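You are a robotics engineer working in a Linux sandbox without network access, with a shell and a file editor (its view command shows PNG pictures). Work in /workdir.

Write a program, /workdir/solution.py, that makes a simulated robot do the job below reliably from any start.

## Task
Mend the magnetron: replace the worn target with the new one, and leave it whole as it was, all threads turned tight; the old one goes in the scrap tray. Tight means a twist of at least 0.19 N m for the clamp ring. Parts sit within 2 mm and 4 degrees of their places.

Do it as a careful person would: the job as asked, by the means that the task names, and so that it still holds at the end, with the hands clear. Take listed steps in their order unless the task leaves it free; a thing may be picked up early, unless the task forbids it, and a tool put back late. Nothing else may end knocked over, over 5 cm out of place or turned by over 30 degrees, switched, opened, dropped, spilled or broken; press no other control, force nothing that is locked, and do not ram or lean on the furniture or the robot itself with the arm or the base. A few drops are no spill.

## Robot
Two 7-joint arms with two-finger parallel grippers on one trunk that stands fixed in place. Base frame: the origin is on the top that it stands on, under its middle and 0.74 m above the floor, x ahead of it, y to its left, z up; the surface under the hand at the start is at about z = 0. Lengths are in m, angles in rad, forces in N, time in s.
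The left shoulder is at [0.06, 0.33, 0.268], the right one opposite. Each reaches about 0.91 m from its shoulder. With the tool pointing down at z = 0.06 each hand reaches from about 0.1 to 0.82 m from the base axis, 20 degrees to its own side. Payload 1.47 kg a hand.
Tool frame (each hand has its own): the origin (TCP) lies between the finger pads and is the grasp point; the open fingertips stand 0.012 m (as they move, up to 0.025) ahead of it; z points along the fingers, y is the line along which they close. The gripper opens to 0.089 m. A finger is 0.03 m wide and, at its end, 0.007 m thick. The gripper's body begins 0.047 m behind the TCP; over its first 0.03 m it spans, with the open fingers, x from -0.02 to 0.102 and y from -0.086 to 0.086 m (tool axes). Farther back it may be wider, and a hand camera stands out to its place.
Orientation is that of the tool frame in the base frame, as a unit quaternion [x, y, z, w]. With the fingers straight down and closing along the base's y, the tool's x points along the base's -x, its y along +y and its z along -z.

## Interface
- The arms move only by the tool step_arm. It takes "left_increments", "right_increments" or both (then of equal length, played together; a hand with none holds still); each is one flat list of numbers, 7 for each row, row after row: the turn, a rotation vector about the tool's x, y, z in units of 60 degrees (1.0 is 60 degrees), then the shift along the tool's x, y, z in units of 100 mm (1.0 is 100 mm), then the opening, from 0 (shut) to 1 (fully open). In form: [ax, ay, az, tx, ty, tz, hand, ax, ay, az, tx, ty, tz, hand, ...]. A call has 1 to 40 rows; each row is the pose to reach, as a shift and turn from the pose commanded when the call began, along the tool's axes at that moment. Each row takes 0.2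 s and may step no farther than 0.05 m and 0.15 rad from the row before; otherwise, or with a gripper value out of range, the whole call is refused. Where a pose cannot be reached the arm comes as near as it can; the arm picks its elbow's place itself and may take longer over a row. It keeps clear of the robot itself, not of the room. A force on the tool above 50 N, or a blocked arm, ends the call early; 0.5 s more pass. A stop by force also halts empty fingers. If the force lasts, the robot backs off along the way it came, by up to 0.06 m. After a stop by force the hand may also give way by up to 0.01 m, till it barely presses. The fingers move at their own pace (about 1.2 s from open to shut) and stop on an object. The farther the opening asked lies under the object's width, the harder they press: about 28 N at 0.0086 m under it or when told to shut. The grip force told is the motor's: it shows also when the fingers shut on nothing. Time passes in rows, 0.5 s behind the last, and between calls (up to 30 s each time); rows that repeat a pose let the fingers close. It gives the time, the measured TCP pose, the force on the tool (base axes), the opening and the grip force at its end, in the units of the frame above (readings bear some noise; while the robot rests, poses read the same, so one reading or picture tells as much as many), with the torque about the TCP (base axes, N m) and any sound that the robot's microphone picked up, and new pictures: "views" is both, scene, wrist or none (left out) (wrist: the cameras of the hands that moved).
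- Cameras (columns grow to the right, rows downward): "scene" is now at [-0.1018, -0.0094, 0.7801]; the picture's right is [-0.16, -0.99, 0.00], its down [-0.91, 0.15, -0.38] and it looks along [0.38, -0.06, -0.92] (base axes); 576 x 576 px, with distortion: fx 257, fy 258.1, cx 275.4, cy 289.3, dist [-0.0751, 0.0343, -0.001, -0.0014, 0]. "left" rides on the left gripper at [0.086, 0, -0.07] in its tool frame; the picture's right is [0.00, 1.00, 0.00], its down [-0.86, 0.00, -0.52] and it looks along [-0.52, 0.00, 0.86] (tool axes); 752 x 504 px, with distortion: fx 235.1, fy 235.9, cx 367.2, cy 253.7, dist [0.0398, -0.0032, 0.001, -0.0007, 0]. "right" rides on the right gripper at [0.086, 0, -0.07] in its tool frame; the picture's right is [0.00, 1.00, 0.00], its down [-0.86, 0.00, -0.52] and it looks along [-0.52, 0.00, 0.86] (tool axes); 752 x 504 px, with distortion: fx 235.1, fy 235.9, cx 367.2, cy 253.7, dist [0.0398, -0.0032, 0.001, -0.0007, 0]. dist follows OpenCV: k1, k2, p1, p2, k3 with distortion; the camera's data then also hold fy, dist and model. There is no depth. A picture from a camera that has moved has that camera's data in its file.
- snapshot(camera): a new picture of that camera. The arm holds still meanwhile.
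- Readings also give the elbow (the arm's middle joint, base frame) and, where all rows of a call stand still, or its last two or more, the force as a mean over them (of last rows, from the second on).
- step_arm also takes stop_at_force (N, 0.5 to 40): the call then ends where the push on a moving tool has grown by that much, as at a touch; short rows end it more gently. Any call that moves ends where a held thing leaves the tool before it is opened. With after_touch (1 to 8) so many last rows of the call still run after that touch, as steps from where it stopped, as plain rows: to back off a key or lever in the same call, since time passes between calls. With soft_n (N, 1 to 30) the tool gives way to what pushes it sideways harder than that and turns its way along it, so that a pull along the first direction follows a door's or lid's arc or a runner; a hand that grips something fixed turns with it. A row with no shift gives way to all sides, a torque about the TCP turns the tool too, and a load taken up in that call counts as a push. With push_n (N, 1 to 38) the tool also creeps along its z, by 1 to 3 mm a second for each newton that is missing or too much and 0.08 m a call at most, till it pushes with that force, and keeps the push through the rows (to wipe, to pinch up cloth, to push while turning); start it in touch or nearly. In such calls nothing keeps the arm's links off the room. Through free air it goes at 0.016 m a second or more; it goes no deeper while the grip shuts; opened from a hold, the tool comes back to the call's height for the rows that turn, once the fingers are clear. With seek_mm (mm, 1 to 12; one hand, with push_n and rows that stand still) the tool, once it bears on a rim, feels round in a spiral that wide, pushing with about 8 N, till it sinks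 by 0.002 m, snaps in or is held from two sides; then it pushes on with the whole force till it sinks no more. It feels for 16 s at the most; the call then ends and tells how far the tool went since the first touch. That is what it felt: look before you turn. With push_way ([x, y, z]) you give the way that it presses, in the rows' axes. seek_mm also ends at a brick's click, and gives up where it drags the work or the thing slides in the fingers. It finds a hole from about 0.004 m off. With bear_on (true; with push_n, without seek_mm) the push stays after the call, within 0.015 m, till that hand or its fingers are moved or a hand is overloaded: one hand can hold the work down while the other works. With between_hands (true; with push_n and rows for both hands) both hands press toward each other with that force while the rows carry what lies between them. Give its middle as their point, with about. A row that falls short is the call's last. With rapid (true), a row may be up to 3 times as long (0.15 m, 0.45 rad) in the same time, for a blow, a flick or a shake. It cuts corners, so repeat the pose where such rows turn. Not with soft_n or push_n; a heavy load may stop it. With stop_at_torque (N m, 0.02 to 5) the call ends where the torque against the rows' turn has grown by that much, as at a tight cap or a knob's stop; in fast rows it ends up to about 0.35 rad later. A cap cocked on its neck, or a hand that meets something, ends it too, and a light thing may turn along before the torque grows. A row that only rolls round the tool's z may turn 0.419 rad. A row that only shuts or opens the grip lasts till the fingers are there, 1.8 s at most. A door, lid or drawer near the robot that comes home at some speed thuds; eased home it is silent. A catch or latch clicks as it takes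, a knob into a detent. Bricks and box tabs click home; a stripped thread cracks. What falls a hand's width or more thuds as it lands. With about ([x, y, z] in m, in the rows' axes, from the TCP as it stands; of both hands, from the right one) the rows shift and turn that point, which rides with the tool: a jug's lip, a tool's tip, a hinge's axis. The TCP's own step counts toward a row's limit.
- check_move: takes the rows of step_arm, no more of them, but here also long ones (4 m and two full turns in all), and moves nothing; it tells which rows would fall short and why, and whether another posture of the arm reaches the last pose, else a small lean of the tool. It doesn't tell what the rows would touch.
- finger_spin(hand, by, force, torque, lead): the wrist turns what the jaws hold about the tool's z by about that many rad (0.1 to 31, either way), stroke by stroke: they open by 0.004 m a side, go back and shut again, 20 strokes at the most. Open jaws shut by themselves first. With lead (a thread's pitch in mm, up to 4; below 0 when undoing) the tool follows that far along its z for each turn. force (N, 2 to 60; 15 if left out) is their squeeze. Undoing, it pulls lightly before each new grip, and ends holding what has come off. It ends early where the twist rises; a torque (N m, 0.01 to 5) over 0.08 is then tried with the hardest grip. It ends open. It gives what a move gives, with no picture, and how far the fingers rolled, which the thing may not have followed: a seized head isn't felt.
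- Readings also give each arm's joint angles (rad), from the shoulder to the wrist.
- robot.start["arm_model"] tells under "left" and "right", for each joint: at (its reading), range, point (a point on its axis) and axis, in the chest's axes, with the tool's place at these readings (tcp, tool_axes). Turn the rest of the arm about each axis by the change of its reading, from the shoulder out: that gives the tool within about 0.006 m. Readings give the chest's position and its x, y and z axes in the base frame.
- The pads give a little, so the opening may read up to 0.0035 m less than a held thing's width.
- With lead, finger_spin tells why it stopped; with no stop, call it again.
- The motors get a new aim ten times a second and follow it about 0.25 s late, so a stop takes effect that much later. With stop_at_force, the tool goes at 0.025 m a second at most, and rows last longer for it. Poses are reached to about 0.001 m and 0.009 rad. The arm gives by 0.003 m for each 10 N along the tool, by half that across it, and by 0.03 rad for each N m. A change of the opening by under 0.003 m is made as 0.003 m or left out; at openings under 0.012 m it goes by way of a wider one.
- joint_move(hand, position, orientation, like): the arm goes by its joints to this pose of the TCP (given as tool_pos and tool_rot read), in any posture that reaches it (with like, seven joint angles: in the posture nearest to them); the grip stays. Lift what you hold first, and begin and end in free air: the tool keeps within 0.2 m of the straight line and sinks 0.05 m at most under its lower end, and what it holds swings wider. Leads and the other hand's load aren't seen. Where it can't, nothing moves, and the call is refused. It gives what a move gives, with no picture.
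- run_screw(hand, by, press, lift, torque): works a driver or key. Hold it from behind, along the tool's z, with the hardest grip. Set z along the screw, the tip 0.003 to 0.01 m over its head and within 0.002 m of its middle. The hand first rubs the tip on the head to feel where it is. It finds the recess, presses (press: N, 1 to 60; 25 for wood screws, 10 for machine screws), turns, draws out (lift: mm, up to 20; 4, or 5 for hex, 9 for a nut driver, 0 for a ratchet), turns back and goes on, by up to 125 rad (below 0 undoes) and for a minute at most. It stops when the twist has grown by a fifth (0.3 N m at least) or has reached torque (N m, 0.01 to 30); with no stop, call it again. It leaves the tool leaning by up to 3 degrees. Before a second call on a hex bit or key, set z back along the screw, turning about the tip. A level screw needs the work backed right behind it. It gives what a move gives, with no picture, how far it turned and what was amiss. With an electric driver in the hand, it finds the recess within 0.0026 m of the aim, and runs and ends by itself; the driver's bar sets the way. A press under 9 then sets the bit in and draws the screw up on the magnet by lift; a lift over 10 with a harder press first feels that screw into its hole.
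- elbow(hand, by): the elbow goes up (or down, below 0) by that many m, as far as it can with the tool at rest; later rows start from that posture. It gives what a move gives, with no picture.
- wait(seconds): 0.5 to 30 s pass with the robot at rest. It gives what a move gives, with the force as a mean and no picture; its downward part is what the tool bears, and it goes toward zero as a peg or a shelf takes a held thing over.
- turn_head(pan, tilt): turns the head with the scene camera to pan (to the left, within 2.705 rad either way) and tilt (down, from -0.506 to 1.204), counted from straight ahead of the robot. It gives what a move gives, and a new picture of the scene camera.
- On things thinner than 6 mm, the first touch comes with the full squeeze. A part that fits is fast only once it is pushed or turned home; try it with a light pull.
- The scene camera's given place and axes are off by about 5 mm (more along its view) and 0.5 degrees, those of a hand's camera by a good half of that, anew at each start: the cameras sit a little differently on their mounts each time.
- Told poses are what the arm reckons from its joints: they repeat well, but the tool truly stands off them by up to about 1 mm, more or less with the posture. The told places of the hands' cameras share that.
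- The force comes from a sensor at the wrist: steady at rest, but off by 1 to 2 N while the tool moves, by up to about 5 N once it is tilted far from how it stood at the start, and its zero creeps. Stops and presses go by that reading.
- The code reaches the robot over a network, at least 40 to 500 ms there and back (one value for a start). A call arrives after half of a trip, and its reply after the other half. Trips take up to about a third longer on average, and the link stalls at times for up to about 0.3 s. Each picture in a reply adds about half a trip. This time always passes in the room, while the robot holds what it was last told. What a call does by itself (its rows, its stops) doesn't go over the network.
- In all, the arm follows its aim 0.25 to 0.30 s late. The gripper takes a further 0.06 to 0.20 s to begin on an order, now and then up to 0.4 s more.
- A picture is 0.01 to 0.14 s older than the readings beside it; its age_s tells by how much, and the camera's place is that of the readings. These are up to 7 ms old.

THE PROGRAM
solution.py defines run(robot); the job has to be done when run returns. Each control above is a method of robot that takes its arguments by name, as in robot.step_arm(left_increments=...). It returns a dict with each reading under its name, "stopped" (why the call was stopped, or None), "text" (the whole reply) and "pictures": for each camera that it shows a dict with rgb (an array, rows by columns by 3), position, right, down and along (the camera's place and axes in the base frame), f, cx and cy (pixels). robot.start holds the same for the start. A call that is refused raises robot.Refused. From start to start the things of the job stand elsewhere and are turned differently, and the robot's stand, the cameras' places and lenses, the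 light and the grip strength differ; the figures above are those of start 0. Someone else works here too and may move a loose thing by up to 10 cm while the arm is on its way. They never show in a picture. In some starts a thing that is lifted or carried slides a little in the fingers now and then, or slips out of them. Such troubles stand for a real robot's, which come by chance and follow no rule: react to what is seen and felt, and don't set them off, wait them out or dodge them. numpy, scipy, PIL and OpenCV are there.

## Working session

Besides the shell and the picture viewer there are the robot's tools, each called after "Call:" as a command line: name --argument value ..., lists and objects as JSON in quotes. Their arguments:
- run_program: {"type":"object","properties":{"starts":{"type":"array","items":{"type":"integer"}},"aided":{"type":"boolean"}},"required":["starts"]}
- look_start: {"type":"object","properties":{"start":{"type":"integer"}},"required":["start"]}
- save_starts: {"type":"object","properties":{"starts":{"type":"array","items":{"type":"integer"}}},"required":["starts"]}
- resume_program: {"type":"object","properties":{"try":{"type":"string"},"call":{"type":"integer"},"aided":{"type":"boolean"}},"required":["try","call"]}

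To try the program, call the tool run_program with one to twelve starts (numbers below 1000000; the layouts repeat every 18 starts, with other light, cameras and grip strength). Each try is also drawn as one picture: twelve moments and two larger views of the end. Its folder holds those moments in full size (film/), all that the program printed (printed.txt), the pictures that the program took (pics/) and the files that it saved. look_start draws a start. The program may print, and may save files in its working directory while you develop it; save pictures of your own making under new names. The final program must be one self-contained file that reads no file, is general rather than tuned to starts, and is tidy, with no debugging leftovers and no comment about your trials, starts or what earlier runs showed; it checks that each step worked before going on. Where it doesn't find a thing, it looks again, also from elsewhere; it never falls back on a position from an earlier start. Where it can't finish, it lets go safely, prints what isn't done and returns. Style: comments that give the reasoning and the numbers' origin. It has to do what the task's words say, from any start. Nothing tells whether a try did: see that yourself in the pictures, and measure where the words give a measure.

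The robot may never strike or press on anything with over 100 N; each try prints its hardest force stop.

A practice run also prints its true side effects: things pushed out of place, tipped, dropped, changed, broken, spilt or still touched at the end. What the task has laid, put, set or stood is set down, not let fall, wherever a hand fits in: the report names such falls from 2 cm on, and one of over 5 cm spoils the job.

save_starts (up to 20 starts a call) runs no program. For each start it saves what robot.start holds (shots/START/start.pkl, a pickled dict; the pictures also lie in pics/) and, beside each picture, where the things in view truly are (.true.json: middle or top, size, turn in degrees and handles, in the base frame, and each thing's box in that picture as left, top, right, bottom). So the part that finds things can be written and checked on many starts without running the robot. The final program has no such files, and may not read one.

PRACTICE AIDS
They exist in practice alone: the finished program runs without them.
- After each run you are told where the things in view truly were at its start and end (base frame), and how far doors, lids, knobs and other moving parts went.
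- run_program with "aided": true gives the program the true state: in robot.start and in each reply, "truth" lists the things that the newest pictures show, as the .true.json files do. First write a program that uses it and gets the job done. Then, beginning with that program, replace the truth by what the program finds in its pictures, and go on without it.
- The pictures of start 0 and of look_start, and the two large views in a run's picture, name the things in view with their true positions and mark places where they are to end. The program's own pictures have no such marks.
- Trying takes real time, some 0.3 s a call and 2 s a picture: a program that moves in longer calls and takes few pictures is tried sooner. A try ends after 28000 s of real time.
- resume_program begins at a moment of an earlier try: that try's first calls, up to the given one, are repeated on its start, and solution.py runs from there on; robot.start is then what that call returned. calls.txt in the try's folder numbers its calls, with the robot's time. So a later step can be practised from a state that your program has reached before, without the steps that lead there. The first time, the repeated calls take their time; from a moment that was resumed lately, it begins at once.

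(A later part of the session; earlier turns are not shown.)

```bash
cd /workdir && cat dev/p1_view.py dev/p2_find.py; cat dev/dbg.py; cat dev/brief.sh; ls runs | tail -30
```

```text
# ---------------------------------------------------------------- seeing

def told_camera(picture):
    return Frame(np.array(picture["position"], float),
                 np.array([picture["right"], picture["down"], picture["along"]], float).T)


class View:
    """One picture with its camera: maps between pixels and the base frame."""

    def __init__(self, picture, camera=None, before=None):
        self.place, self.axes = camera or told_camera(picture)
        self.lens = np.array([[picture["f"], 0, picture["cx"]],
                              [0, picture.get("fy", picture["f"]), picture["cy"]], [0, 0, 1.0]])
        self.dist = np.array(picture.get("dist", np.zeros(5)), float)
        # Bench, wall and floor are all grey, so the median colour is the camera's cast.
        rgb = cv2.GaussianBlur(np.asarray(picture["rgb"], np.float32) / 255, (0, 0), 0.7)
        lit = rgb[(rgb.min(2) > 0.2) & (rgb.max(2) < 0.95) & (rgb.min(2) > 0.7 * rgb.max(2))]
        if len(lit):
            rgb = rgb / np.median(lit / lit[:, 1:2], axis=0).astype(np.float32)
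        self.lab = cv2.cvtColor(np.clip(rgb, 0, 1), cv2.COLOR_RGB2Lab)
        self.hue, self.colour, value = cv2.split(cv2.cvtColor(rgb, cv2.COLOR_RGB2HSV))
        # Edges as doubled angles, so that steps of either sign add up. Their length nears 1 where
        # they stand out of the picture's grain.
        dx, dy = (cv2.Sobel(self.lab, -1, *order, scale=1 / 8) for order in ((1, 0), (0, 1)))
        slopes = np.dstack([term.sum(2) for term in (dx * dx - dy * dy, 2 * dx * dy, dx * dx + dy * dy)])
        slopes = cv2.GaussianBlur(slopes, (0, 0), 1.0)
        self.edges = slopes[..., :2] / (slopes[..., 2:] + 2 + 3 * np.median(slopes[..., 2]))
        # Brightness is counted against the bench, the commonest grey in front of the robot.
        patch = square(0.2, 0.01) * [0.6, 2.0, 0] + [0.24, 0.0, 0.0]
        seen = self.sample(np.dstack([value, self.colour]), patch).reshape(-1, 2)
        greys = seen[(seen[:, 1] < 0.15) & (seen[:, 0] > 0.15), 0]
        self.light = value / (np.percentile(greys, 40) if len(greys) > 30 else np.median(value))
        # Masks: copper and brass; bare steel; bare bench, shaded or lit; what differs from an
        # earlier view from the same place, or else from bare bench.
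        self.tints = {hues: self.tint(hues) for hues in (COPPER, BRASS)}
        self.steel = np.float32(self.colour < 0.3)
        self.bench = np.float32((self.colour < 0.2) & (self.light > 0.45) & (self.light < 1.35))
        self.changed = np.float32(np.abs(self.light - before.light) > 0.2) if before else 1 - self.bench

    def pixels(self, points):
        """Pixels of base-frame points; what lies behind the lens falls far off the picture."""
        local = (np.asarray(points) - self.place) @ self.axes
        depth = np.maximum(local[..., 2], 1e-3)
        x, y = np.clip(local[..., 0] / depth, -2, 2), np.clip(local[..., 1] / depth, -2, 2)
        k1, k2, p1, p2, k3 = self.dist
        r2 = x * x + y * y
        gain = 1 + r2 * (k1 + r2 * (k2 + r2 * k3))
        u = x * gain + 2 * p1 * x * y + p2 * (r2 + 2 * x * x)
        v = y * gain + p1 * (r2 + 2 * y * y) + 2 * p2 * x * y
        uv = np.stack([u, v], -1) * self.lens.diagonal()[:2] + self.lens[:2, 2]
        return np.where(local[..., 2:] > 1e-3, uv, -1e4)

    def along(self, point, z):
        """Where the line of sight through a point meets the level z."""
        ray = point - self.place
        return self.place + ray * (z - self.place[2]) / min(ray[2], -1e-3)

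    def sample(self, image, points):
        """Values of an image of this view at base-frame points; NaN outside of it."""
        uv = self.pixels(points)
        flat = uv.reshape(-1, 2).astype(np.float32)
        grid = np.resize(flat, (len(flat) // 1024 + 1, 1024, 2))
        values = cv2.remap(image, grid, None, cv2.INTER_LINEAR, borderValue=(np.nan,) * 4)
        return values.reshape((-1,) + image.shape[2:])[:len(flat)].reshape(uv.shape[:-1] + image.shape[2:])

    def share(self, mask, points):
        """How much of each set of points a mask covers."""
        return np.nan_to_num(self.sample(mask, points)).mean(-1)

    def tint(self, hues):
        """Mask of the pixels in a metal's colour. Mirroring a lamp, it pales and reddens."""
        lowest = hues[0] - np.interp(self.light, [1.4, 1.8], [0, 30])
        return np.float32(((self.hue - lowest) % 360 <= hues[1] - lowest)
                          & (self.colour > np.interp(self.light, [0.7, 1.5], [0.22, 0.05])))

    def grain(self, points):
        """The width of a pixel at those points."""
        return np.linalg.norm(points - self.place, axis=-1) / self.lens[0, 0]


def best_box(view, image, middle, reach, z, angles, kernel):
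    """Slides and turns a kernel (cells of 4 mm) over the picture, flattened onto the level z."""
    best = (-np.inf, None, None)
    for angle in angles:
        cells = level(middle, z) + square(reach, 0.004) @ turn(angle * UP).T
        flat = np.nan_to_num(view.sample(image, cells))
        score = cv2.filter2D(flat, -1, kernel, borderType=cv2.BORDER_CONSTANT)
        at = np.unravel_index(np.argmax(score), score.shape)
        if score[at] > best[0]:
            best = (float(score[at]), level(cells[at], 0.0), angle)
    return best


def see_tray(view, near, reach):
    """Score, middle and heading of the red 100 x 130 mm tray. What hides it counts as neither."""
    red = ((view.hue > 335) | (view.hue < 9)) & (view.colour > 0.45)
    return best_box(view, np.float32(red) - view.bench, near, reach + 0.08, 0.016,
                    np.radians(np.arange(-90, 90, 10)), np.full((25, 33), 1 / (25 * 33), np.float32))


def see_leaflet(view):
    """Score, middle and heading of the leaflet's foot: 420 mm of white with bench before it.

    Bench beside its ends tells it from the foot of the wall.
    """
    kernel = np.zeros((13, 125), np.float32)
    kernel[7:10, 10:-10] = 1 / (3 * 105)
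    kernel[:5, 10:-10] = -1 / (5 * 105)
    kernel[5:9, :7] = kernel[5:9, -7:] = -0.5 / (4 * 14)
    white = np.float32((view.light > 1.35) & (view.colour < 0.3))
    return best_box(view, white - view.bench, [0.3, 0.0], 0.64, 0.0,
                    np.radians(np.arange(-44, 45, 2)), kernel / 2.5)


Fit = namedtuple("Fit", "score place axis")   # a score of 1 is a perfect fit


def stances(part, count, propped=False):
    """Axes of a part on an end, on its side, or propped up in between, at so many to a full turn."""
    tilts = np.arange(1, count // 4) * 2 * np.pi / count if propped else []
    ends = [UP] + [UP * np.cos(tilt) + way * np.sin(tilt)
                   for tilt in tilts for way in circle(round(count * np.sin(tilt)))]
    if not part.hole:
        return ends + list(circle(count)[:count // 2])
    return ends + [-axis for axis in ends] + list(circle(count))


def outline(part, axis, eye, count, whole=True):
    """The part's visible edges, or just those of its near end, as points and tangents.

    The eye and the points count from its centre.
    """
    ways, facing = spokes(axis, count), axis @ eye
    front = axis * np.sign(facing) * part.height / 2
    mouth, throat = (part.hole, part.bore) if facing > 0 else (part.bore, part.hole)
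    side = ways @ eye > part.radius
    face = np.full(count, abs(facing) > part.height / 2 + 0.08 * np.linalg.norm(eye))
    rims = [(front + part.radius * ways, side | face), (front + mouth * ways, face & (mouth > 0))]
    if whole:
        # The far end shows along the outside, and its opening through the near one.
        far = -front + throat * ways
        crossing = far + (eye - far) * part.height / (abs(facing) + part.height / 2)
        through = np.linalg.norm(crossing - front, axis=1) < mouth - 0.002
        rims += [(-front + part.radius * ways, side), (far, through & face)]
    points = [rim[seen] for rim, seen in rims]
    tangents = [np.cross(axis, ways[seen]) for _, seen in rims]
    flat = eye - axis * facing
    lines = int(count * part.height * np.linalg.norm(flat) / (2 * np.pi * part.radius * np.linalg.norm(eye)))
    if whole and lines and side.any():
        # The two straight edges lie where the line of sight grazes the side.
        k = part.radius / np.linalg.norm(flat)
        for sign in (-1, 1):
            way = k * unit(flat) + sign * np.sqrt(1 - k * k) * np.cross(axis, unit(flat))
            points.append(np.outer((2 * np.arange(lines) + 1) / lines - 1, front) + part.radius * way)
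            tangents.append(np.tile(axis, (lines, 1)))
    return np.vstack(points), np.vstack(tangents)


def colour_share(view, part, axis, places):
    """How much of the part's visible end and side has the right colour, at each of some near places.

    The end counts double, as the side is often in shade.
    """
    eye, ways = unit(view.place - places.mean(0)), spokes(axis, 16)
    top = axis @ eye > 0
    mouth = (part.hole if top else part.bore) or 0.3 * part.radius
    end = axis * np.sign(axis @ eye) * part.height / 2 + ways * (mouth + part.radius) / 2
    body = view.steel if part.grey else view.tints[part.hues]
    right = [view.sample(view.tints[part.hues] if top else body, places[:, None] + end),
             view.sample(body, places[:, None] + ways * part.radius)]
    areas = np.r_[np.full(16, (part.radius ** 2 - mouth ** 2) * abs(axis @ eye)),
                  np.maximum(ways @ eye, 0) * part.height * part.radius]
    return np.nan_to_num(np.hstack(right)) @ areas / areas.sum()


def match(view, part, near, reach, axes, floors):
    """Slides the part over the picture, resting on each floor with each axis. Best matches first.

    The score is how well its outline lies along edges, times its share of the right colour.
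    """
    def best_place(axis, floor):
        middle = view.along(near, min(floor + part.stature(axis), highest))
        places = middle + square(reach, max(1.5 * view.grain(middle), reach / 12)).reshape(-1, 3)
        points, tangents = outline(part, axis, view.place - middle, 32)
        u, v = unit(view.pixels(middle + points + 1e-4 * tangents) - view.pixels(middle + points) + 1e-9).T
        edges = np.nan_to_num(view.sample(view.edges, places[:, None] + points))
        scores = (edges * np.c_[v * v - u * u, -2 * u * v]).sum(2).mean(1)
        scores *= colour_share(view, part, axis, places)
        return Fit(float(scores.max()), places[np.argmax(scores)], axis)

    # However a part lies, all of it is below the camera.
    highest = view.place[2] - 0.01 - np.hypot(part.radius, part.height / 2)
    found = [max((best_place(axis, floor) for floor in floors), key=lambda fit: fit.score) for axis in axes]
    return sorted(found, key=lambda fit: -fit.score)


def candidates(view, part, tiles, axes):
    """The best match on each 40 mm tile that shows a sign of the part: its colour, or else a change."""
    def weighed(fit):
        # The robot is grey, too, but unlike the shield it doesn't have bench all round it.
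        around = fit.place + 0.048 * spokes(unit(view.place - fit.place), 32)
        alone = view.share(view.bench, around) if part.grey and fit.place[2] < 0.05 else 1.0
        covered = view.share(signs, fit.place + square(part.radius, 0.002).reshape(-1, 3))
        return fit._replace(score=fit.score * alone * min(4 * covered, 1))

    signs = np.maximum(view.tints[part.hues], view.changed * part.grey)
    middles = tiles + UP * part.height / 2
    shown = view.share(signs, middles[:, None] + square(0.036, 0.003).reshape(-1, 3)) > 0.04
    return [weighed(match(view, part, middle, 0.02, axes, [middle[2] - part.height / 2])[0])
            for middle in middles[shown]]


def right_end(view, part, place, axis):
    """How well the end in view agrees: a ring's top is one flat face, its underside a thin rim."""
    facing = axis @ unit(view.place - place)
    if not part.hole or abs(facing) < 0.5:
        return 1.0
    end, ways = place + np.sign(facing) * axis * part.height / 2, spokes(axis, 32)
    across = [view.sample(view.lab, end + ways * radius)
              for radius in np.linspace(part.hole + 0.0022, part.bore + 0.0008, 4)]
    # Across the face the colour changes by about 5 Lab units, across the rim by 30.
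    flat = np.linalg.norm(np.ptp(np.nan_to_num(across), axis=0), axis=1) < 14
    return np.mean(flat == (facing > 0))


def refine(view, part, start, whole=True):
    """Fits the part to the edges within ever fewer pixels of its outline. Its size gives the distance."""
    _, place, axis = start
    for window in (4.0, 3.0, 2.5, 2.0, 1.5):
        points, tangents = outline(part, axis, view.place - place, 72, whole)
        across = unit(np.cross(tangents, view.place - place - points))
        grain = view.grain(place + points)[:, None]
        offsets = np.arange(-window, window + 0.01, 0.25)
        probes = place + points[:, None] + (across * grain)[:, None] * offsets[:, None]
        profile = view.sample(view.lab, probes)
        edge = np.linalg.norm(np.nan_to_num(profile[:, 4:] - profile[:, :-4]), axis=-1)
        before, peak, after = edge[:, :-2], edge[:, 1:-1], edge[:, 2:]
        shifts = offsets[3:-3] + 0.125 * (before - after) / np.minimum(before - 2 * peak + after, -1e-6)
        crest = (peak > 1.5) & (peak >= before) & (peak >= after)
        worth = crest * np.sqrt(peak) / (1 + (shifts / window) ** 2)
        shifts, good = shifts[np.arange(len(points)), np.argmax(worth, axis=1)], crest.any(1)
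        moves = np.c_[across, np.cross(points, across)] / grain

        def residuals(x):
            # Edges scatter by 0.4 pixels. Weak pulls to the start steady what they leave open.
            return np.r_[(moves @ x - shifts)[good] / 0.4, (place + x[:3] - start.place) / 0.02, x[3:] / 0.1]

        x = least_squares(residuals, np.zeros(6), loss="cauchy", x_scale=0.01).x
        place, axis = place + x[:3], turn(x[3:]) @ axis
    score = np.sum(good & (np.abs(moves @ x - shifts) < 0.8)) / max(len(points), 1)
    return Fit(float(score * colour_share(view, part, axis, place[None])[0]), place, axis)


def identify(view, part, axes, floors):
    """The best fit within 20 mm of the part's place, out of those axes and floors.

    A propped disc can look like a flat one, so square stances and the expected one are favoured.
    """
    def belief(fit):
        tilt = np.linalg.norm(np.cross(fit.axis, squared(fit.axis)))
        favour = (1 - 0.4 * tilt) * (1.1 if fit.axis @ part.axis > 0.9 else 1.0)
        return fit.score * right_end(view, part, fit.place, fit.axis) * favour

    rough = match(view, part, part.place, 0.02, axes, floors)[:6]
    return max((refine(view, part, fit) for fit in rough), key=belief)


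np.set_printoptions(precision=4, suppress=True, linewidth=250)
FAULTS = 0
_log = open('log.txt', 'w'); _truth = {}; _calls = [0]
def log(*a): print(*a, file=_log, flush=True)
def mm(v): return (np.asarray(v)*1000).round(1)
_names = {'shield': 'ground shield'}
def true(part):
    n = getattr(part, 'name', part); t = _truth.get(_names.get(n, n))
    return t and 'TRUE@%d %s yaw %s tilt %s' % (t['call'] - _calls[0], t['centre'], t['yaw'], t.get('tilt'))
_last = {}
def dump(part, tag):
    import pickle
    t = _truth.get(_names.get(part.name, part.name))
    if _last:
        pickle.dump(dict(_last, part=part.name, place=part.place, axis=part.axis, truth=t, tag=tag, mounted=part.mounted), open('dump_%03d.pkl' % _calls[0], 'wb'))
def debug(robot, job):
    rng = np.random.default_rng(int(abs(robot.start["left_tool_pos"][0]) * 1e6 + robot.start["pictures"]["scene"]["f"] * 100))
    left = [FAULTS]
    def fault(k):
        arm = job.arm
        if not left[0] or arm is None or arm.hold is None: return None
        key = arm.side + '_increments'; v = np.array(k[key]).reshape(-1, 7)
        pos = arm.aim.place + (v[:, 3:6] * 0.1) @ arm.aim.axes.T
        if len(v) < 5 or apart(pos[0], pos[-1]) < 0.08 or rng.random() > (0.12 if arm.hold.part.astray else 0.45): return None
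        n = rng.integers(len(v) // 4, len(v) - 1); v = v[:n + 4]; v[n:, 6] = (arm.hold.width + 0.008) / OPEN
        left[0] -= 1
        log('FAULT', arm.hold.part.name, 'at', mm(pos[n]))
        return {key: v.ravel().tolist()}
    def wrap(name):
        f = getattr(robot, name)
        def g(*a, **k):
            bad = fault(k) if name == 'step_arm' else None
            r = f(*a, **(bad or k)); _calls[0] += 1
            if bad: r = dict(r, stopped='the held thing left the tool')
            for t in r.get('truth', []): _truth[t['name']] = dict(t, call=_calls[0])
            if name in ('snapshot', 'turn_head'): log('      #%d' % _calls[0], name, k)
            return r
        setattr(robot, name, g)
    for n in ('step_arm', 'snapshot', 'check_move', 'joint_move', 'turn_head', 'wait'): wrap(n)
def show(s, r, opt):
    extra = [l[:230] for l in r['text'].split('\n') if not l.startswith(('left_', 'right_', 'chest', 'head', 'clock', 'left joints', 'right joints', 'truth'))]
    A = s.tool.axes
    t = s.hold and _truth.get(_names.get(s.hold.part.name, s.hold.part.name))
    if t and t['call'] == _calls[0]: extra.insert(0, 'HELD %s %s tilt %s' % (s.hold.part.name, mm(A.T @ (np.array(t['centre']) - s.tool.place)), t['tilt']))
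    log('      #%d t=%.1f' % (_calls[0], r['clock']), s.side[0], mm(s.tool.place), 'e', mm(s.tool.place-s.pose[:3]), 'yaw %.0f' % np.degrees(np.arctan2(A[0, 1], -A[1, 1])), 'tilt', np.degrees(A[:2, 2]).round(1), 'F', s.force, 'Tz', s.twist, 'op', s.opening, r[s.side+'_gripper_force'], opt or '', 'J', np.round(r[s.side+'_joint angles'],2), 'E', mm(r[s.side+'_elbow']).round(), *extra)


#!/bin/bash
for d in "$@"; do echo "#### $d $(tail -1 $d/calls.txt) $(grep -h Stopped $d/printed.txt)"; grep '^!! TROUBLE\|^FAULT\|twist\|pressed' $d/log.txt | cut -c1-${W:-150} | sed 's/!! TROUBLE //' | head -${N:-25}; done
039_start6008
039_start6009
039_start6010
039_start6011
039_start6012
040_start6006
041_start6006
041_start7002
041_start7003
041_start7004
041_start7005
041_start7007
041_start7010
041_start7012
041_start7014
041_start7015
041_start7018
041_start7019
042_start7003
042_start7010
042_start7019
042_start7101
042_start7102
042_start7103
042_start7104
042_start7105
042_start7106
042_start7107
042_start7108
042_start7109
```

```bash
cd /workdir && grep -v '^      check\|^      #' runs/042_start7104/log.txt | cut -c1-330 | tail -60; cat runs/042_start7104/printed.txt
```

```text
   sight clamp ring 0.55 [ 80.2 794.9   9. ] tilt 101 to 180 TRUE@0 [0.15, -0.2, 0.124] yaw -77.0 tilt 0
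   sight clamp ring 0.51 [ 81.1 794.8   8.9] tilt 103 to 179 TRUE@0 [0.15, -0.2, 0.124] yaw -77.0 tilt 0
!! TROUBLE Lost("the clamp ring doesn't fill the grip as it should") TRUE@0 [0.15, -0.2, 0.124] yaw -77.0 tilt 0
== [('shield', ''), ('clamp ring', 'la'), ('worn target', 'm'), ('new target', '')]
   guesses [([76.5, 803.1, 23.9], 0.42, 0), ([76.5, 804.7, 23.9], 0.41, 0), ([212.1, -253.4, 23.9], 0.37, 0), ([209.8, -253.7, 23.9], 0.37, 0)] TRUE@0 [0.15, -0.2, 0.124] yaw -77.0 tilt 0
   guesses [([76.5, 803.1, 23.9], 0.42, 0), ([76.5, 804.7, 23.9], 0.41, 0), ([212.1, -253.4, 23.9], 0.37, 0), ([209.8, -253.7, 23.9], 0.37, 0), ([74.1, 799.1, 23.9], 0.26, 0)] TRUE@0 [0.15, -0.2, 0.124] yaw -77.0 tilt 0
   guesses [([76.5, 803.1, 23.9], 0.42, 0), ([76.5, 804.7, 23.9], 0.41, 0), ([212.1, -253.4, 23.9], 0.37, 0), ([209.8, -253.7, 23.9], 0.37, 0), ([74.1, 799.1, 23.9], 0.26, 0)] TRUE@0 [0.15, -0.2, 0.124] yaw -77.0 tilt 0
   guesses [([76.5, 803.1, 23.9], 0.42, 0), ([76.5, 804.7, 23.9], 0.41, 0), ([212.1, -253.4, 23.9], 0.37, 0), ([209.8, -253.7, 23.9], 0.37, 0), ([74.1, 799.1, 23.9], 0.26, 0)] TRUE@0 [0.15, -0.2, 0.124] yaw -77.0 tilt 0
   guesses [([71.3, 818.3, 23.9], 0.47, 0), ([76.5, 803.1, 23.9], 0.42, 0), ([76.5, 804.7, 23.9], 0.41, 0), ([77.6, 794.0, 23.9], 0.39, 0), ([75.4, 800.5, 23.9], 0.39, 0), ([74.7, 797.8, 23.9], 0.39, 0)] TRUE@0 [0.15, -0.2, 0.124] yaw -77.0 tilt 0
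   guesses [([71.3, 818.3, 23.9], 0.47, 0), ([76.5, 803.1, 23.9], 0.42, 0), ([76.5, 804.7, 23.9], 0.41, 0), ([77.6, 794.0, 23.9], 0.39, 0), ([75.4, 800.5, 23.9], 0.39, 0), ([74.7, 797.8, 23.9], 0.39, 0)] TRUE@0 [0.15, -0.2, 0.124] yaw -77.0 tilt 0
   sight clamp ring 0.06 [ 233.9 -296.4  134.9] tilt 76 to 48 TRUE@0 [0.15, -0.2, 0.124] yaw -77.0 tilt 0
   guesses [([71.3, 818.3, 23.9], 0.47, 0), ([76.5, 803.1, 23.9], 0.42, 0), ([76.5, 804.7, 23.9], 0.41, 0), ([77.6, 794.0, 23.9], 0.39, 0), ([75.4, 800.5, 23.9], 0.39, 0), ([74.7, 797.8, 23.9], 0.39, 0)] TRUE@0 [0.15, -0.2, 0.124] yaw -77.0 tilt 0
   sight clamp ring 0.40 [ 72.4 793.7  17.3] tilt 89 to 164 TRUE@0 [0.15, -0.2, 0.124] yaw -77.0 tilt 0
tray 0.042526040226221085 [0.1634 0.7174 0.    ] -40.0 TRUE@-7 [0.19, 0.04, 0.011] yaw -90.0 tilt 0
== [('shield', ''), ('clamp ring', 'a'), ('worn target', 'm'), ('new target', '')]
   plan left cost 10.2 [ 76.  804.3  52.7] [74.  0.  0.] width 0.018 True
   sight clamp ring 0.44 [ 73.9 789.7  12.7] tilt 89 to -177 TRUE@0 [0.15, -0.2, 0.124] yaw -77.0 tilt 0
   sight clamp ring 0.39 [ 66.  779.8  10.2] tilt 92 to 0 TRUE@0 [0.15, -0.2, 0.124] yaw -77.0 tilt 0
!! TROUBLE Trouble('the clamp ring has been moved') 
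== [('shield', ''), ('clamp ring', 'a'), ('worn target', 'm'), ('new target', '')]
   plan left cost 11.1 [ 86.8 790.2  33.2] [  0.  30. -60.] width 0.0478 True
   sight clamp ring 0.30 [  2.3 806.   -5.6] tilt 9 to -5 TRUE@0 [0.15, -0.2, 0.124] yaw -77.0 tilt 0
!! TROUBLE Trouble('the clamp ring has been moved') 
== [('shield', ''), ('clamp ring', 'a'), ('worn target', 'm'), ('new target', '')]
   plan left cost 2.4 [ 32.1 803.6  25.9] [45.  0.  0.] width 0.0478 True
   sight clamp ring 0.15 [ 63.9 797.8  27.4] tilt 114 to 1 TRUE@0 [0.15, -0.2, 0.124] yaw -77.0 tilt 0
!! TROUBLE Lost('the clamp ring is not where it was') TRUE@0 [0.15, -0.2, 0.124] yaw -77.0 tilt 0
== [('shield', ''), ('clamp ring', 'la'), ('worn target', 'm'), ('new target', '')]
   guesses [([76.5, 803.1, 23.9], 0.43, 0), ([76.5, 804.7, 23.9], 0.41, 0), ([212.1, -253.4, 23.9], 0.37, 0), ([209.8, -253.7, 23.9], 0.37, 0)] TRUE@0 [0.15, -0.2, 0.124] yaw -77.0 tilt 0
   guesses [([76.5, 803.1, 23.9], 0.43, 0), ([76.5, 804.7, 23.9], 0.41, 0), ([212.1, -253.4, 23.9], 0.37, 0), ([209.8, -253.7, 23.9], 0.37, 0), ([69.9, 804.6, 23.9], 0.34, 0)] TRUE@0 [0.15, -0.2, 0.124] yaw -77.0 tilt 0
   guesses [([76.5, 803.1, 23.9], 0.43, 0), ([76.5, 804.7, 23.9], 0.41, 0), ([212.1, -253.4, 23.9], 0.37, 0), ([209.8, -253.7, 23.9], 0.37, 0), ([41.8, -688.0, 23.9], 0.36, 0), ([69.9, 804.6, 23.9], 0.34, 0)] TRUE@0 [0.15, -0.2, 0.124] yaw -77.0 tilt 0
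   guesses [([76.5, 803.1, 23.9], 0.43, 0), ([76.5, 804.7, 23.9], 0.41, 0), ([212.1, -253.4, 23.9], 0.37, 0), ([209.8, -253.7, 23.9], 0.37, 0), ([41.8, -688.0, 23.9], 0.36, 0), ([69.9, 804.6, 23.9], 0.34, 0)] TRUE@0 [0.15, -0.2, 0.124] yaw -77.0 tilt 0
   guesses [([71.4, 811.4, 23.9], 0.49, 0), ([76.5, 803.1, 23.9], 0.43, 0), ([76.5, 804.7, 23.9], 0.41, 0), ([74.7, 811.4, 23.9], 0.4, 0), ([75.4, 800.4, 23.9], 0.38, 0), ([77.6, 794.0, 23.9], 0.37, 0)] TRUE@0 [0.15, -0.2, 0.124] yaw -77.0 tilt 0
   guesses [([71.4, 811.4, 23.9], 0.49, 0), ([76.5, 803.1, 23.9], 0.43, 0), ([76.5, 804.7, 23.9], 0.41, 0), ([74.7, 811.4, 23.9], 0.4, 0), ([75.4, 800.4, 23.9], 0.38, 0), ([77.6, 794.0, 23.9], 0.37, 0)] TRUE@0 [0.15, -0.2, 0.124] yaw -77.0 tilt 0
   sight clamp ring 0.05 [ 226.9 -302.3  133.5] tilt 89 to -150 TRUE@0 [0.15, -0.2, 0.124] yaw -77.0 tilt 0
   guesses [([71.4, 811.4, 23.9], 0.49, 0), ([76.5, 803.1, 23.9], 0.43, 0), ([76.5, 804.7, 23.9], 0.41, 0), ([74.7, 811.4, 23.9], 0.4, 0), ([75.4, 800.4, 23.9], 0.38, 0), ([77.6, 794.0, 23.9], 0.37, 0)] TRUE@0 [0.15, -0.2, 0.124] yaw -77.0 tilt 0
   sight clamp ring 0.00 [  25.9 -708.8   21.5] tilt 96 to -6 TRUE@0 [0.15, -0.2, 0.124] yaw -77.0 tilt 0
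   guesses [([71.4, 811.4, 23.9], 0.49, 0), ([76.5, 803.1, 23.9], 0.43, 0), ([76.5, 804.7, 23.9], 0.41, 0), ([74.7, 811.4, 23.9], 0.4, 0), ([75.4, 800.4, 23.9], 0.38, 0), ([77.6, 794.0, 23.9], 0.37, 0)] TRUE@0 [0.15, -0.2, 0.124] yaw -77.0 tilt 0
   sight clamp ring 0.00 [ -23.5 -705.4   24.4] tilt 89 to 156 TRUE@0 [0.15, -0.2, 0.124] yaw -77.0 tilt 0
   guesses [([71.4, 811.4, 23.9], 0.49, 0), ([76.5, 803.1, 23.9], 0.43, 0), ([76.5, 804.7, 23.9], 0.41, 0), ([74.7, 811.4, 23.9], 0.4, 0), ([75.4, 800.4, 23.9], 0.38, 0), ([77.6, 794.0, 23.9], 0.37, 0)] TRUE@0 [0.15, -0.2, 0.124] yaw -77.0 tilt 0
   sight clamp ring 0.33 [ 68.8 793.2  17.4] tilt 101 to -21 TRUE@0 [0.15, -0.2, 0.124] yaw -77.0 tilt 0
tray 0.037663351744413376 [0.1548 0.7164 0.    ] -50.0 TRUE@-31 [0.19, 0.04, 0.011] yaw -90.0 tilt 0
== [('shield', ''), ('clamp ring', 'a'), ('worn target', 'm'), ('new target', '')]
   plan left cost 9.3 [ 56.7 803.   31.2] [-21. -46. -46.] width 0.0478 True
   sight clamp ring 0.29 [ 70.  804.6   5.3] tilt 107 to 2 TRUE@0 [0.15, -0.2, 0.124] yaw -77.0 tilt 0
!! TROUBLE Lost('the clamp ring is not where it was') TRUE@0 [0.15, -0.2, 0.124] yaw -77.0 tilt 0
== [('shield', ''), ('clamp ring', 'la'), ('worn target', 'm'), ('new target', '')]
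   guesses [([76.5, 803.1, 23.9], 0.42, 0), ([76.5, 804.7, 23.9], 0.4, 0), ([212.1, -253.4, 23.9], 0.37, 0), ([209.8, -253.7, 23.9], 0.37, 0)] TRUE@0 [0.15, -0.2, 0.124] yaw -77.0 tilt 0
   guesses [([76.5, 803.1, 23.9], 0.42, 0), ([76.5, 804.7, 23.9], 0.4, 0), ([212.1, -253.4, 23.9], 0.37, 0), ([209.8, -253.7, 23.9], 0.37, 0), ([72.1, 799.2, 23.9], 0.29, 0)] TRUE@0 [0.15, -0.2, 0.124] yaw -77.0 tilt 0
   guesses [([76.5, 803.1, 23.9], 0.42, 0), ([76.5, 804.7, 23.9], 0.4, 0), ([212.1, -253.4, 23.9], 0.37, 0), ([209.8, -253.7, 23.9], 0.37, 0), ([72.1, 799.2, 23.9], 0.29, 0), ([41.3, -709.6, 23.9], 0.28, 0)] TRUE@0 [0.15, -0.2, 0.124] yaw -77.0 tilt 0
   guesses [([76.5, 803.1, 23.9], 0.42, 0), ([76.5, 804.7, 23.9], 0.4, 0), ([212.1, -253.4, 23.9], 0.37, 0), ([209.8, -253.7, 23.9], 0.37, 0), ([72.1, 799.2, 23.9], 0.29, 0), ([41.3, -709.6, 23.9], 0.28, 0)] TRUE@0 [0.15, -0.2, 0.124] yaw -77.0 tilt 0
   guesses [([64.5, 825.2, 23.9], 0.46, 0), ([76.5, 803.1, 23.9], 0.42, 0), ([76.5, 804.7, 23.9], 0.4, 0), ([70.9, 800.7, 23.9], 0.4, 0), ([75.4, 800.5, 23.9], 0.38, 0), ([74.7, 797.8, 23.9], 0.38, 0)] TRUE@0 [0.15, -0.2, 0.124] yaw -77.0 tilt 0
   guesses [([64.5, 825.2, 23.9], 0.46, 0), ([76.5, 803.1, 23.9], 0.42, 0), ([76.5, 804.7, 23.9], 0.4, 0), ([70.9, 800.7, 23.9], 0.4, 0), ([75.4, 800.5, 23.9], 0.38, 0), ([74.7, 797.8, 23.9], 0.38, 0)] TRUE@0 [0.15, -0.2, 0.124] yaw -77.0 tilt 0
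   sight clamp ring 0.40 [ 66.3 796.    9.3] tilt 73 to 177 TRUE@0 [0.15, -0.2, 0.124] yaw -77.0 tilt 0
tray 0.05000947043299675 [0.1659 0.7207 0.    ] -40.0 TRUE@-10 [0.19, 0.04, 0.011] yaw -90.0 tilt 0
== [('shield', ''), ('clamp ring', 'a'), ('worn target', 'm'), ('new target', '')]
   plan left cost 13.6 [ 70.4 806.   52.7] [87.  0.  0.] width 0.018 True
   sight clamp ring 0.43 [ 69.1 808.1  37.2] tilt 97 to -1 TRUE@0 [0.15, -0.2, 0.124] yaw -77.0 tilt 0
   sight clamp ring 0.49 [ 72.9 788.3  14.6] tilt 92 to 178 TRUE@0 [0.15, -0.2, 0.124] yaw -77.0 tilt 0
!! TROUBLE Trouble('the clamp ring has been moved') 
Trouble: the clamp ring slipped out of the fingers.
Trouble: the clamp ring is not where it was.
Trouble: the clamp ring is not where it was.
Trouble: the left arm didn't get to its place.
Trouble: the clamp ring slipped out of the fingers.
Trouble: the clamp ring has been moved.
Trouble: the clamp ring is not where it was.
Trouble: the clamp ring doesn't fill the grip as it should.
Trouble: the clamp ring has been moved.
Trouble: the clamp ring has been moved.
Trouble: the clamp ring is not where it was.
Trouble: the clamp ring has been moved.
Trouble: the clamp ring has been moved.
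Trouble: the clamp ring doesn't fill the grip as it should.
Trouble: the clamp ring has been moved.
Trouble: the clamp ring has been moved.
Trouble: the clamp ring is not where it was.
Trouble: the clamp ring is not where it was.
Trouble: the clamp ring has been moved.
Traceback (most recent call last):
  File "solution.py", line 1698, in run
    job.work()
    ~~~~~~~~^^
  File "solution.py", line 1662, in work
    self.step()
    ~~~~~~~~~^^
  File "solution.py", line 1627, in step
    self.tidy(misplaced[0])
    ~~~~~~~~~^^^^^^^^^^^^^^
  File "solution.py", line 1333, in tidy
    if not self.take(part, self.arms, LEANS if squared(part.axis)[2] == 1 else LEANS + TURNS, goals):
           ~~~~~~~~~^^^^^^^^^^^^^^^^^^^^^^^^^^^^^^^^^^^^^^^^^^^^^^^^^^^^^^^^^^^^^^^^^^^^^^^^^^^^^^^^
  File "solution.py", line 1249, in take
    self.pick(low, hold)
    ~~~~~~~~~^^^^^^^^^^^
  File "solution.py", line 1273, in pick
    raise Trouble("the %s has been moved" % part.name)
<run_path>.Trouble: the clamp ring has been moved
Stopped: the clamp ring has been moved. Not done: scrapping the worn target, fitting the new target, tightening the clamp ring on it, pressing the shield home.
```

```bash
cd /workdir && grep -v '^      check' runs/042_start7104/log.txt | cut -c1-420 | awk '/ring free after/{f=1} f{print; n++} n>45{exit}'; grep -n 'ring free' runs/042_start7104/log.txt; ls runs/042_start7104/pics | head -40
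```

```text
ring free after 2.7777777777777777
      #131 t=254.5 l [ 170.3 -170.8  169.3] e [-169.7 -230.8   82.6] yaw 68 tilt [-0.1 -0.1] F [-0.2 -0.2  0.1] Tz -0.01 op 0.02 1.9  J [ 1.14  0.21  0.22  1.97 -0.05  0.97  2.58] E [ 95. 225. 544.] HELD clamp ring [-34.6  -7.7  45.4] tilt 0 stopped in row 5 (left hand): the held thing left the tool; the commanded pose is now the measured one
!! TROUBLE Lost('the clamp ring slipped out of the fingers') TRUE@0 [0.15, -0.2, 0.124] yaw -77.0 tilt 0
      #132 t=255.5 l [ 170.5 -170.6  169.3] e [0.2 0.2 0. ] yaw 68 tilt [0. 0.] F [ 0.  -0.2  0.2] Tz 0.0 op 0.0317 0.1  J [ 1.14  0.21  0.22  1.97 -0.05  0.97  2.58] E [ 95. 225. 544.]
      #133 t=256.5 l [ 170.5 -170.8  189.8] e [ 0.2  0.  -0.2] yaw 68 tilt [-0.  -0.2] F [-0.2  0.2 -0.4] Tz 0.0 op 0.0317 0.1  J [ 1.14  0.18  0.22  1.94 -0.04  1.03  2.57] E [ 92. 231. 547.]
      #135 t=260.9 l [359.6 330.6 420.6] e [-0.3  0.6  0.6] yaw 0 tilt [-0.1  0.1] F [ 0.  -0.1 -0.1] Tz 0.0 op 0.0317 0.1  J [ 1.01 -0.73 -0.57  1.96 -0.38  1.81  0.48] E [ -2. 483. 516.]
      #136 t=262.8 l [366.3 330.4 438.1] e [0. 0. 0.] yaw 0 tilt [-0.1 -0. ] F [0.  0.  0.2] Tz 0.0 op 0.0317 0.1 {'swing': [-0.005, -0.497, 0.003, 1.897, 0.002, 1.742, -0.002]} J [-0.   -0.5   0.    1.9   0.    1.74 -0.  ] E [-34. 329. 551.]
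== [('shield', ''), ('clamp ring', 'l'), ('worn target', 'm'), ('new target', '')]
      #138 t=263.9 l [359.9 330.6 419.6] e [ 0.   0.6 -0.4] yaw 0 tilt [0. 0.] F [0.  0.  0.1] Tz 0.01 op 0.0317 0.1  J [-0.   -0.54  0.    1.99  0.    1.7   0.  ] E [-46. 330. 546.]
      #139 t=264.7 l [365.9 330.4 438.4] e [0. 0. 0.] yaw 0 tilt [0. 0.] F [-0.1  0.1  0.1] Tz 0.01 op 0.0317 0.1 {'swing': [-0.003, -0.499, 0.002, 1.899, 0.0, 1.742, 0.0]} J [-0.   -0.5   0.    1.9   0.    1.74  0.  ] E [-34. 330. 550.]
      #140 t=267.6 l [235.2 672.4 384.4] e [0. 0. 0.] yaw 63 tilt [0.  0.2] F [0.1 0.  0. ] Tz 0.0 op 0.0317 0.0 {'swing': [-1.119, -0.3, 0.017, 1.901, 0.005, 1.539, -0.002]} J [-1.12 -0.3   0.02  1.9   0.    1.54 -0.  ] E [ 45. 297. 563.]
      #141 t=270.2 l [-246.   769.7  331. ] e [0. 0. 0.] yaw 125 tilt [0.1 0.1] F [0.1 0.  0.2] Tz 0.01 op 0.0317 0.0 {'swing': [-2.115, 0.202, -0.075, 1.497, 0.016, 1.443, -0.012]} J [-2.12  0.2  -0.08  1.5   0.02  1.44 -0.01] E [ -0. 422. 545.]
      #142 turn_head {'pan': 0.0, 'tilt': 1.2}
   guesses [([163.2, -208.9, 120.2], 0.83, 1), ([158.5, -204.4, 134.0], 0.82, 1), ([76.5, 803.1, 23.9], 0.43, 0), ([76.5, 804.7, 23.9], 0.41, 0), ([212.1, -253.4, 23.9], 0.38, 0), ([209.8, -253.7, 23.9], 0.37, 0)] TRUE@0 [0.15, -0.2, 0.124] yaw -77.0 tilt 0
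      #143 t=274.7 l [233.9 673.1 384.3] e [0. 0. 0.] yaw 63 tilt [0.1 0.1] F [ 0.   0.1 -0.2] Tz 0.01 op 0.0317 0.1 {'swing': [-1.14, -0.3, 0.03, 1.899, 0.01, 1.539, -0.009]} J [-1.14 -0.3   0.03  1.9   0.01  1.54 -0.01] E [ 46. 296. 563.]
      #144 t=277.5 l [366.5 329.5 437.8] e [0. 0. 0.] yaw 0 tilt [0.1 0. ] F [0.  0.4 0.2] Tz 0.0 op 0.0317 0.1 {'swing': [-0.003, -0.501, 0.003, 1.901, 0.002, 1.738, 0.002]} J [-0.   -0.5   0.    1.9   0.    1.74  0.  ] E [-34. 329. 550.]
      #145 t=279.7 l [198.2 602.9 438.3] e [0. 0. 0.] yaw 63 tilt [ 0.2 -0. ] F [0.1 0.1 0.4] Tz 0.0 op 0.0317 0.1 {'swing': [-1.098, -0.501, -0.005, 1.899, 0.002, 1.742, 0.0]} J [-1.1  -0.5  -0.    1.9   0.    1.74  0.  ] E [ 17. 246. 550.]
      #146 t=281.2 l [198.6 602.7 438.1] e [ 0.4 -0.2 -0.2] yaw 63 tilt [ 0.2 -0. ] F [ 0.2 -0.1  0.3] Tz -0.01 op 0.0888 0.1  J [-1.1  -0.5  -0.    1.9   0.    1.74  0.  ] E [ 17. 246. 550.]
      #148 t=284.3 l [ 75.8 803.6 103.8] e [-0.7  0.5 -0.1] yaw 60 tilt [-0.1 -0.2] F [-0.1  0.4  0.1] Tz 0.01 op 0.0888 0.0  J [-1.18  0.2  -0.36  2.19  0.1   0.77 -0.56] E [ 83. 436. 545.]
      #149 t=285.1 l [ 76.4 803.  104. ] e [-0.1 -0.1  0.1] yaw 60 tilt [-0.  -0.2] F [-0.1  0.2  0.1] Tz 0.01 op 0.0888 0.1 {'views': 'wrist'} J [-1.18  0.2  -0.36  2.2   0.1   0.76 -0.56] E [ 83. 435. 545.]
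   sight clamp ring 0.38 [ 72.7 797.7  22.3] tilt 101 to 0 TRUE@0 [0.15, -0.2, 0.124] yaw -77.0 tilt 0
== [('shield', ''), ('clamp ring', 'a'), ('worn target', 'm'), ('new target', '')]
      #151 t=292.2 l [360.4 329.1 419.5] e [ 0.5 -0.9 -0.5] yaw 0 tilt [-0.1  0.3] F [-0.3  0.4  0.4] Tz -0.01 op 0.0888 0.1  J [-0.66 -0.61  0.41  1.97  0.23  1.74 -0.28] E [-30. 234. 535.]
      #152 t=293.7 l [366.6 329.8 437.7] e [0. 0. 0.] yaw -0 tilt [0.2 0.2] F [-0.3  0.1  0.1] Tz -0.01 op 0.0888 0.1 {'swing': [0.002, -0.501, 0.0, 1.902, -0.003, 1.737, 0.0]} J [ 0.   -0.5   0.    1.9  -0.    1.74  0.  ] E [-35. 330. 550.]
      #153 t=295.8 l [198.4 603.2 438.2] e [0. 0. 0.] yaw 63 tilt [0.3 0.2] F [0.3 0.  0. ] Tz 0.01 op 0.0888 0.1 {'swing': [-1.101, -0.503, -0.002, 1.904, 0.002, 1.737, 0.0]} J [-1.1  -0.5  -0.    1.9   0.    1.74  0.  ] E [ 17. 245. 550.]
      #154 t=296.8 l [198.2 603.3 438.2] e [-0.2  0.1  0. ] yaw 63 tilt [0.2 0.3] F [ 0.1 -0.1  0.3] Tz 0.01 op 0.0656 0.2  J [-1.1  -0.5  -0.    1.9   0.    1.74 -0.  ] E [ 17. 245. 550.]
   plan left cost 2.2 [ 90.7 798.8  33.2] [  0.  30. -60.] width 0.0478 True
      #157 t=299.9 l [ 91.4 798.6  93.4] e [ 0.7 -0.2  0.2] yaw -0 tilt [-28.6   0. ] F [0.2 0.5 0.3] Tz 0.04 op 0.0656 0.1  J [-1.1   0.3  -0.22  2.11 -0.55  0.96 -0.94] E [112. 457. 532.]
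      #158 t=300.7 l [ 90.7 798.8  93.2] e [-0. -0. -0.] yaw -0 tilt [-28.5   0.1] F [0.1 0.2 0.2] Tz 0.01 op 0.0656 0.1 {'views': 'wrist'} J [-1.1   0.3  -0.22  2.11 -0.55  0.95 -0.94] E [112. 457. 532.]
   sight clamp ring 0.30 [  0.8 801.5  -7.2] tilt 14 to -2 TRUE@0 [0.15, -0.2, 0.124] yaw -77.0 tilt 0
!! TROUBLE Lost('the clamp ring is not where it was') TRUE@0 [0.15, -0.2, 0.124] yaw -77.0 tilt 0
      #159 t=305.2 l [ 90.8 798.8  93.3] e [ 0.1 -0.   0.1] yaw -0 tilt [-28.5   0.1] F [-0.1  0.2  0.1] Tz 0.02 op 0.0776 0.0  J [-1.1   0.3  -0.22  2.11 -0.55  0.95 -0.94] E [112. 457. 532.]
      #160 t=307.0 l [ 90.3 798.6 163.4] e [-0.4 -0.2  0.2] yaw -0 tilt [-28.5   0.2] F [0.2 0.2 0. ] Tz 0.02 op 0.0776 0.1  J [-1.08  0.18 -0.22  2.06 -0.52  1.11 -1.02] E [ 98. 426. 547.]
      #162 t=311.6 l [360.1 330.6 419.8] e [ 0.2  0.6 -0.2] yaw -0 tilt [ 0.1 -0.1] F [0.  0.1 0.1] Tz 0.0 op 0.0776 0.0  J [-0.69 -0.62  0.42  1.98  0.25  1.74 -0.3 ] E [-28. 229. 534.]
      #163 t=313.2 l [366.3 330.9 438.3] e [0. 0. 0.] yaw -0 tilt [ 0.2 -0.1] F [-0.2  0.1  0.1] Tz 0.0 op 0.0776 0.1 {'swing': [0.003, -0.503, -0.005, 1.902, 0.0, 1.737, -0.002]} J [ 0.   -0.5  -0.    1.9   0.    1.74 -0.  ] E [-35. 331. 550.]
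== [('shield', ''), ('clamp ring', 'la'), ('worn target', 'm'), ('new target', '')]
      #165 t=314.4 l [359.7 331.  419.6] e [-0.2  1.  -0.4] yaw 0 tilt [-0.1 -0.1] F [0.3 0.1 0.4] Tz 0.02 op 0.0776 0.2  J [ 0.   -0.54 -0.    1.98  0.    1.7  -0.  ] E [-46. 330. 546.]
      #166 t=315.3 l [366.3 331.3 438.8] e [0. 0. 0.] yaw 0 tilt [-0.1 -0.1] F [-0.3  0.  -0.1] Tz 0.0 op 0.0776 0.0 {'swing': [0.0, -0.496, -0.003, 1.895, 0.0, 1.745, -0.003]} J [ 0.   -0.5  -0.    1.9   0.    1.74 -0.  ] E [-33. 330. 551.]
      #167 t=318.1 l [235.  672.3 384.3] e [0. 0. 0.] yaw 63 tilt [0.  0.2] F [0.1 0.  0.1] Tz 0.0 op 0.0776 0.1 {'swing': [-1.124, -0.3, 0.021, 1.901, 0.007, 1.539, -0.005]} J [-1.12 -0.3   0.02  1.9   0.01  1.54 -0.  ] E [ 45. 296. 563.]
      #168 t=320.0 l [-246.7  769.   331.2] e [0. 0. 0.] yaw 125 tilt [ 0.3 -0. ] F [0.  0.2 0.1] Tz 0.0 op 0.0776 0.0 {'swing': [-2.103, 0.204, -0.091, 1.492, 0.023, 1.449, -0.016]} J [-2.1   0.2  -0.09  1.49  0.02  1.45 -0.02] E [ -0. 423. 544.]
      #169 turn_head {'pan': 0.0, 'tilt': 1.2}
   guesses [([76.5, 803.1, 23.9], 0.42, 0), ([76.5, 804.7, 23.9], 0.4, 0), ([209.8, -253.7, 23.9], 0.37, 0), ([212.1, -253.4, 23.9], 0.37, 0)] TRUE@0 [0.15, -0.2, 0.124] yaw -77.0 tilt 0
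      #170 t=324.4 l [233.7 673.3 384. ] e [0. 0. 0.] yaw 63 tilt [0.1 0.1] F [-0.1  0.3 -0.1] Tz 0.0 op 0.0776 0.0 {'swing': [-1.136, -0.3, 0.026, 1.901, 0.01, 1.539, -0.01]} J [-1.14 -0.3   0.03  1.9   0.01  1.54 -0.01] E [ 46. 296. 563.]
      #171 t=327.2 l [366.4 330.6 438.4] e [0. 0. 0.] yaw 0 tilt [0.1 0.1] F [-0.1  0.2  0.2] Tz 0.0 op 0.0776 0.0 {'swing': [-0.002, -0.501, 0.002, 1.899, -0.002, 1.74, 0.0]} J [-0.   -0.5   0.    1.9  -0.    1.74  0.  ] E [-35. 330. 550.]
      #172 t=329.4 l [135.6  33.4 438.2] e [0. 0. 0.] yaw -75 tilt [-0.   0.2] F [-0.1  0.4 -0.1] Tz 0.0 op 0.0776 0.0 {'swing': [1.271, -0.499, 0.033, 1.899, 0.017, 1.744, -0.016]} J [ 1.27 -0.5   0.03  1.9   0.02  1.74 -0.02] E [ 30. 419. 550.]
      #173 t=330.4 l [136.   33.6 438.1] e [ 0.4  0.2 -0.1] yaw -75 tilt [-0.   0.2] F [0.  0.  0.1] Tz 0.0 op 0.0888 0.1  J [ 1.27 -0.5   0.03  1.9   0.02  1.74 -0.02] E [ 30. 420. 550.]
146:ring free after 2.7777777777777777
000_left.json
000_left.png
000_right.json
000_right.png
000_scene.json
000_scene.png
005_left.json
005_left.png
010_right.json
010_right.png
014_scene.json
014_scene.png
035_left.json
035_left.png
038_left.json
038_left.png
064_left.json
064_left.png
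081_left.json
081_left.png
092_left.json
092_left.png
172_scene.json
172_scene.png
179_left.json
179_left.png
189_left.json
189_left.png
201_scene.json
201_scene.png
208_left.json
208_left.png
217_left.json
217_left.png
227_left.json
227_left.png
239_scene.json
239_scene.png
246_left.json
246_left.png
```

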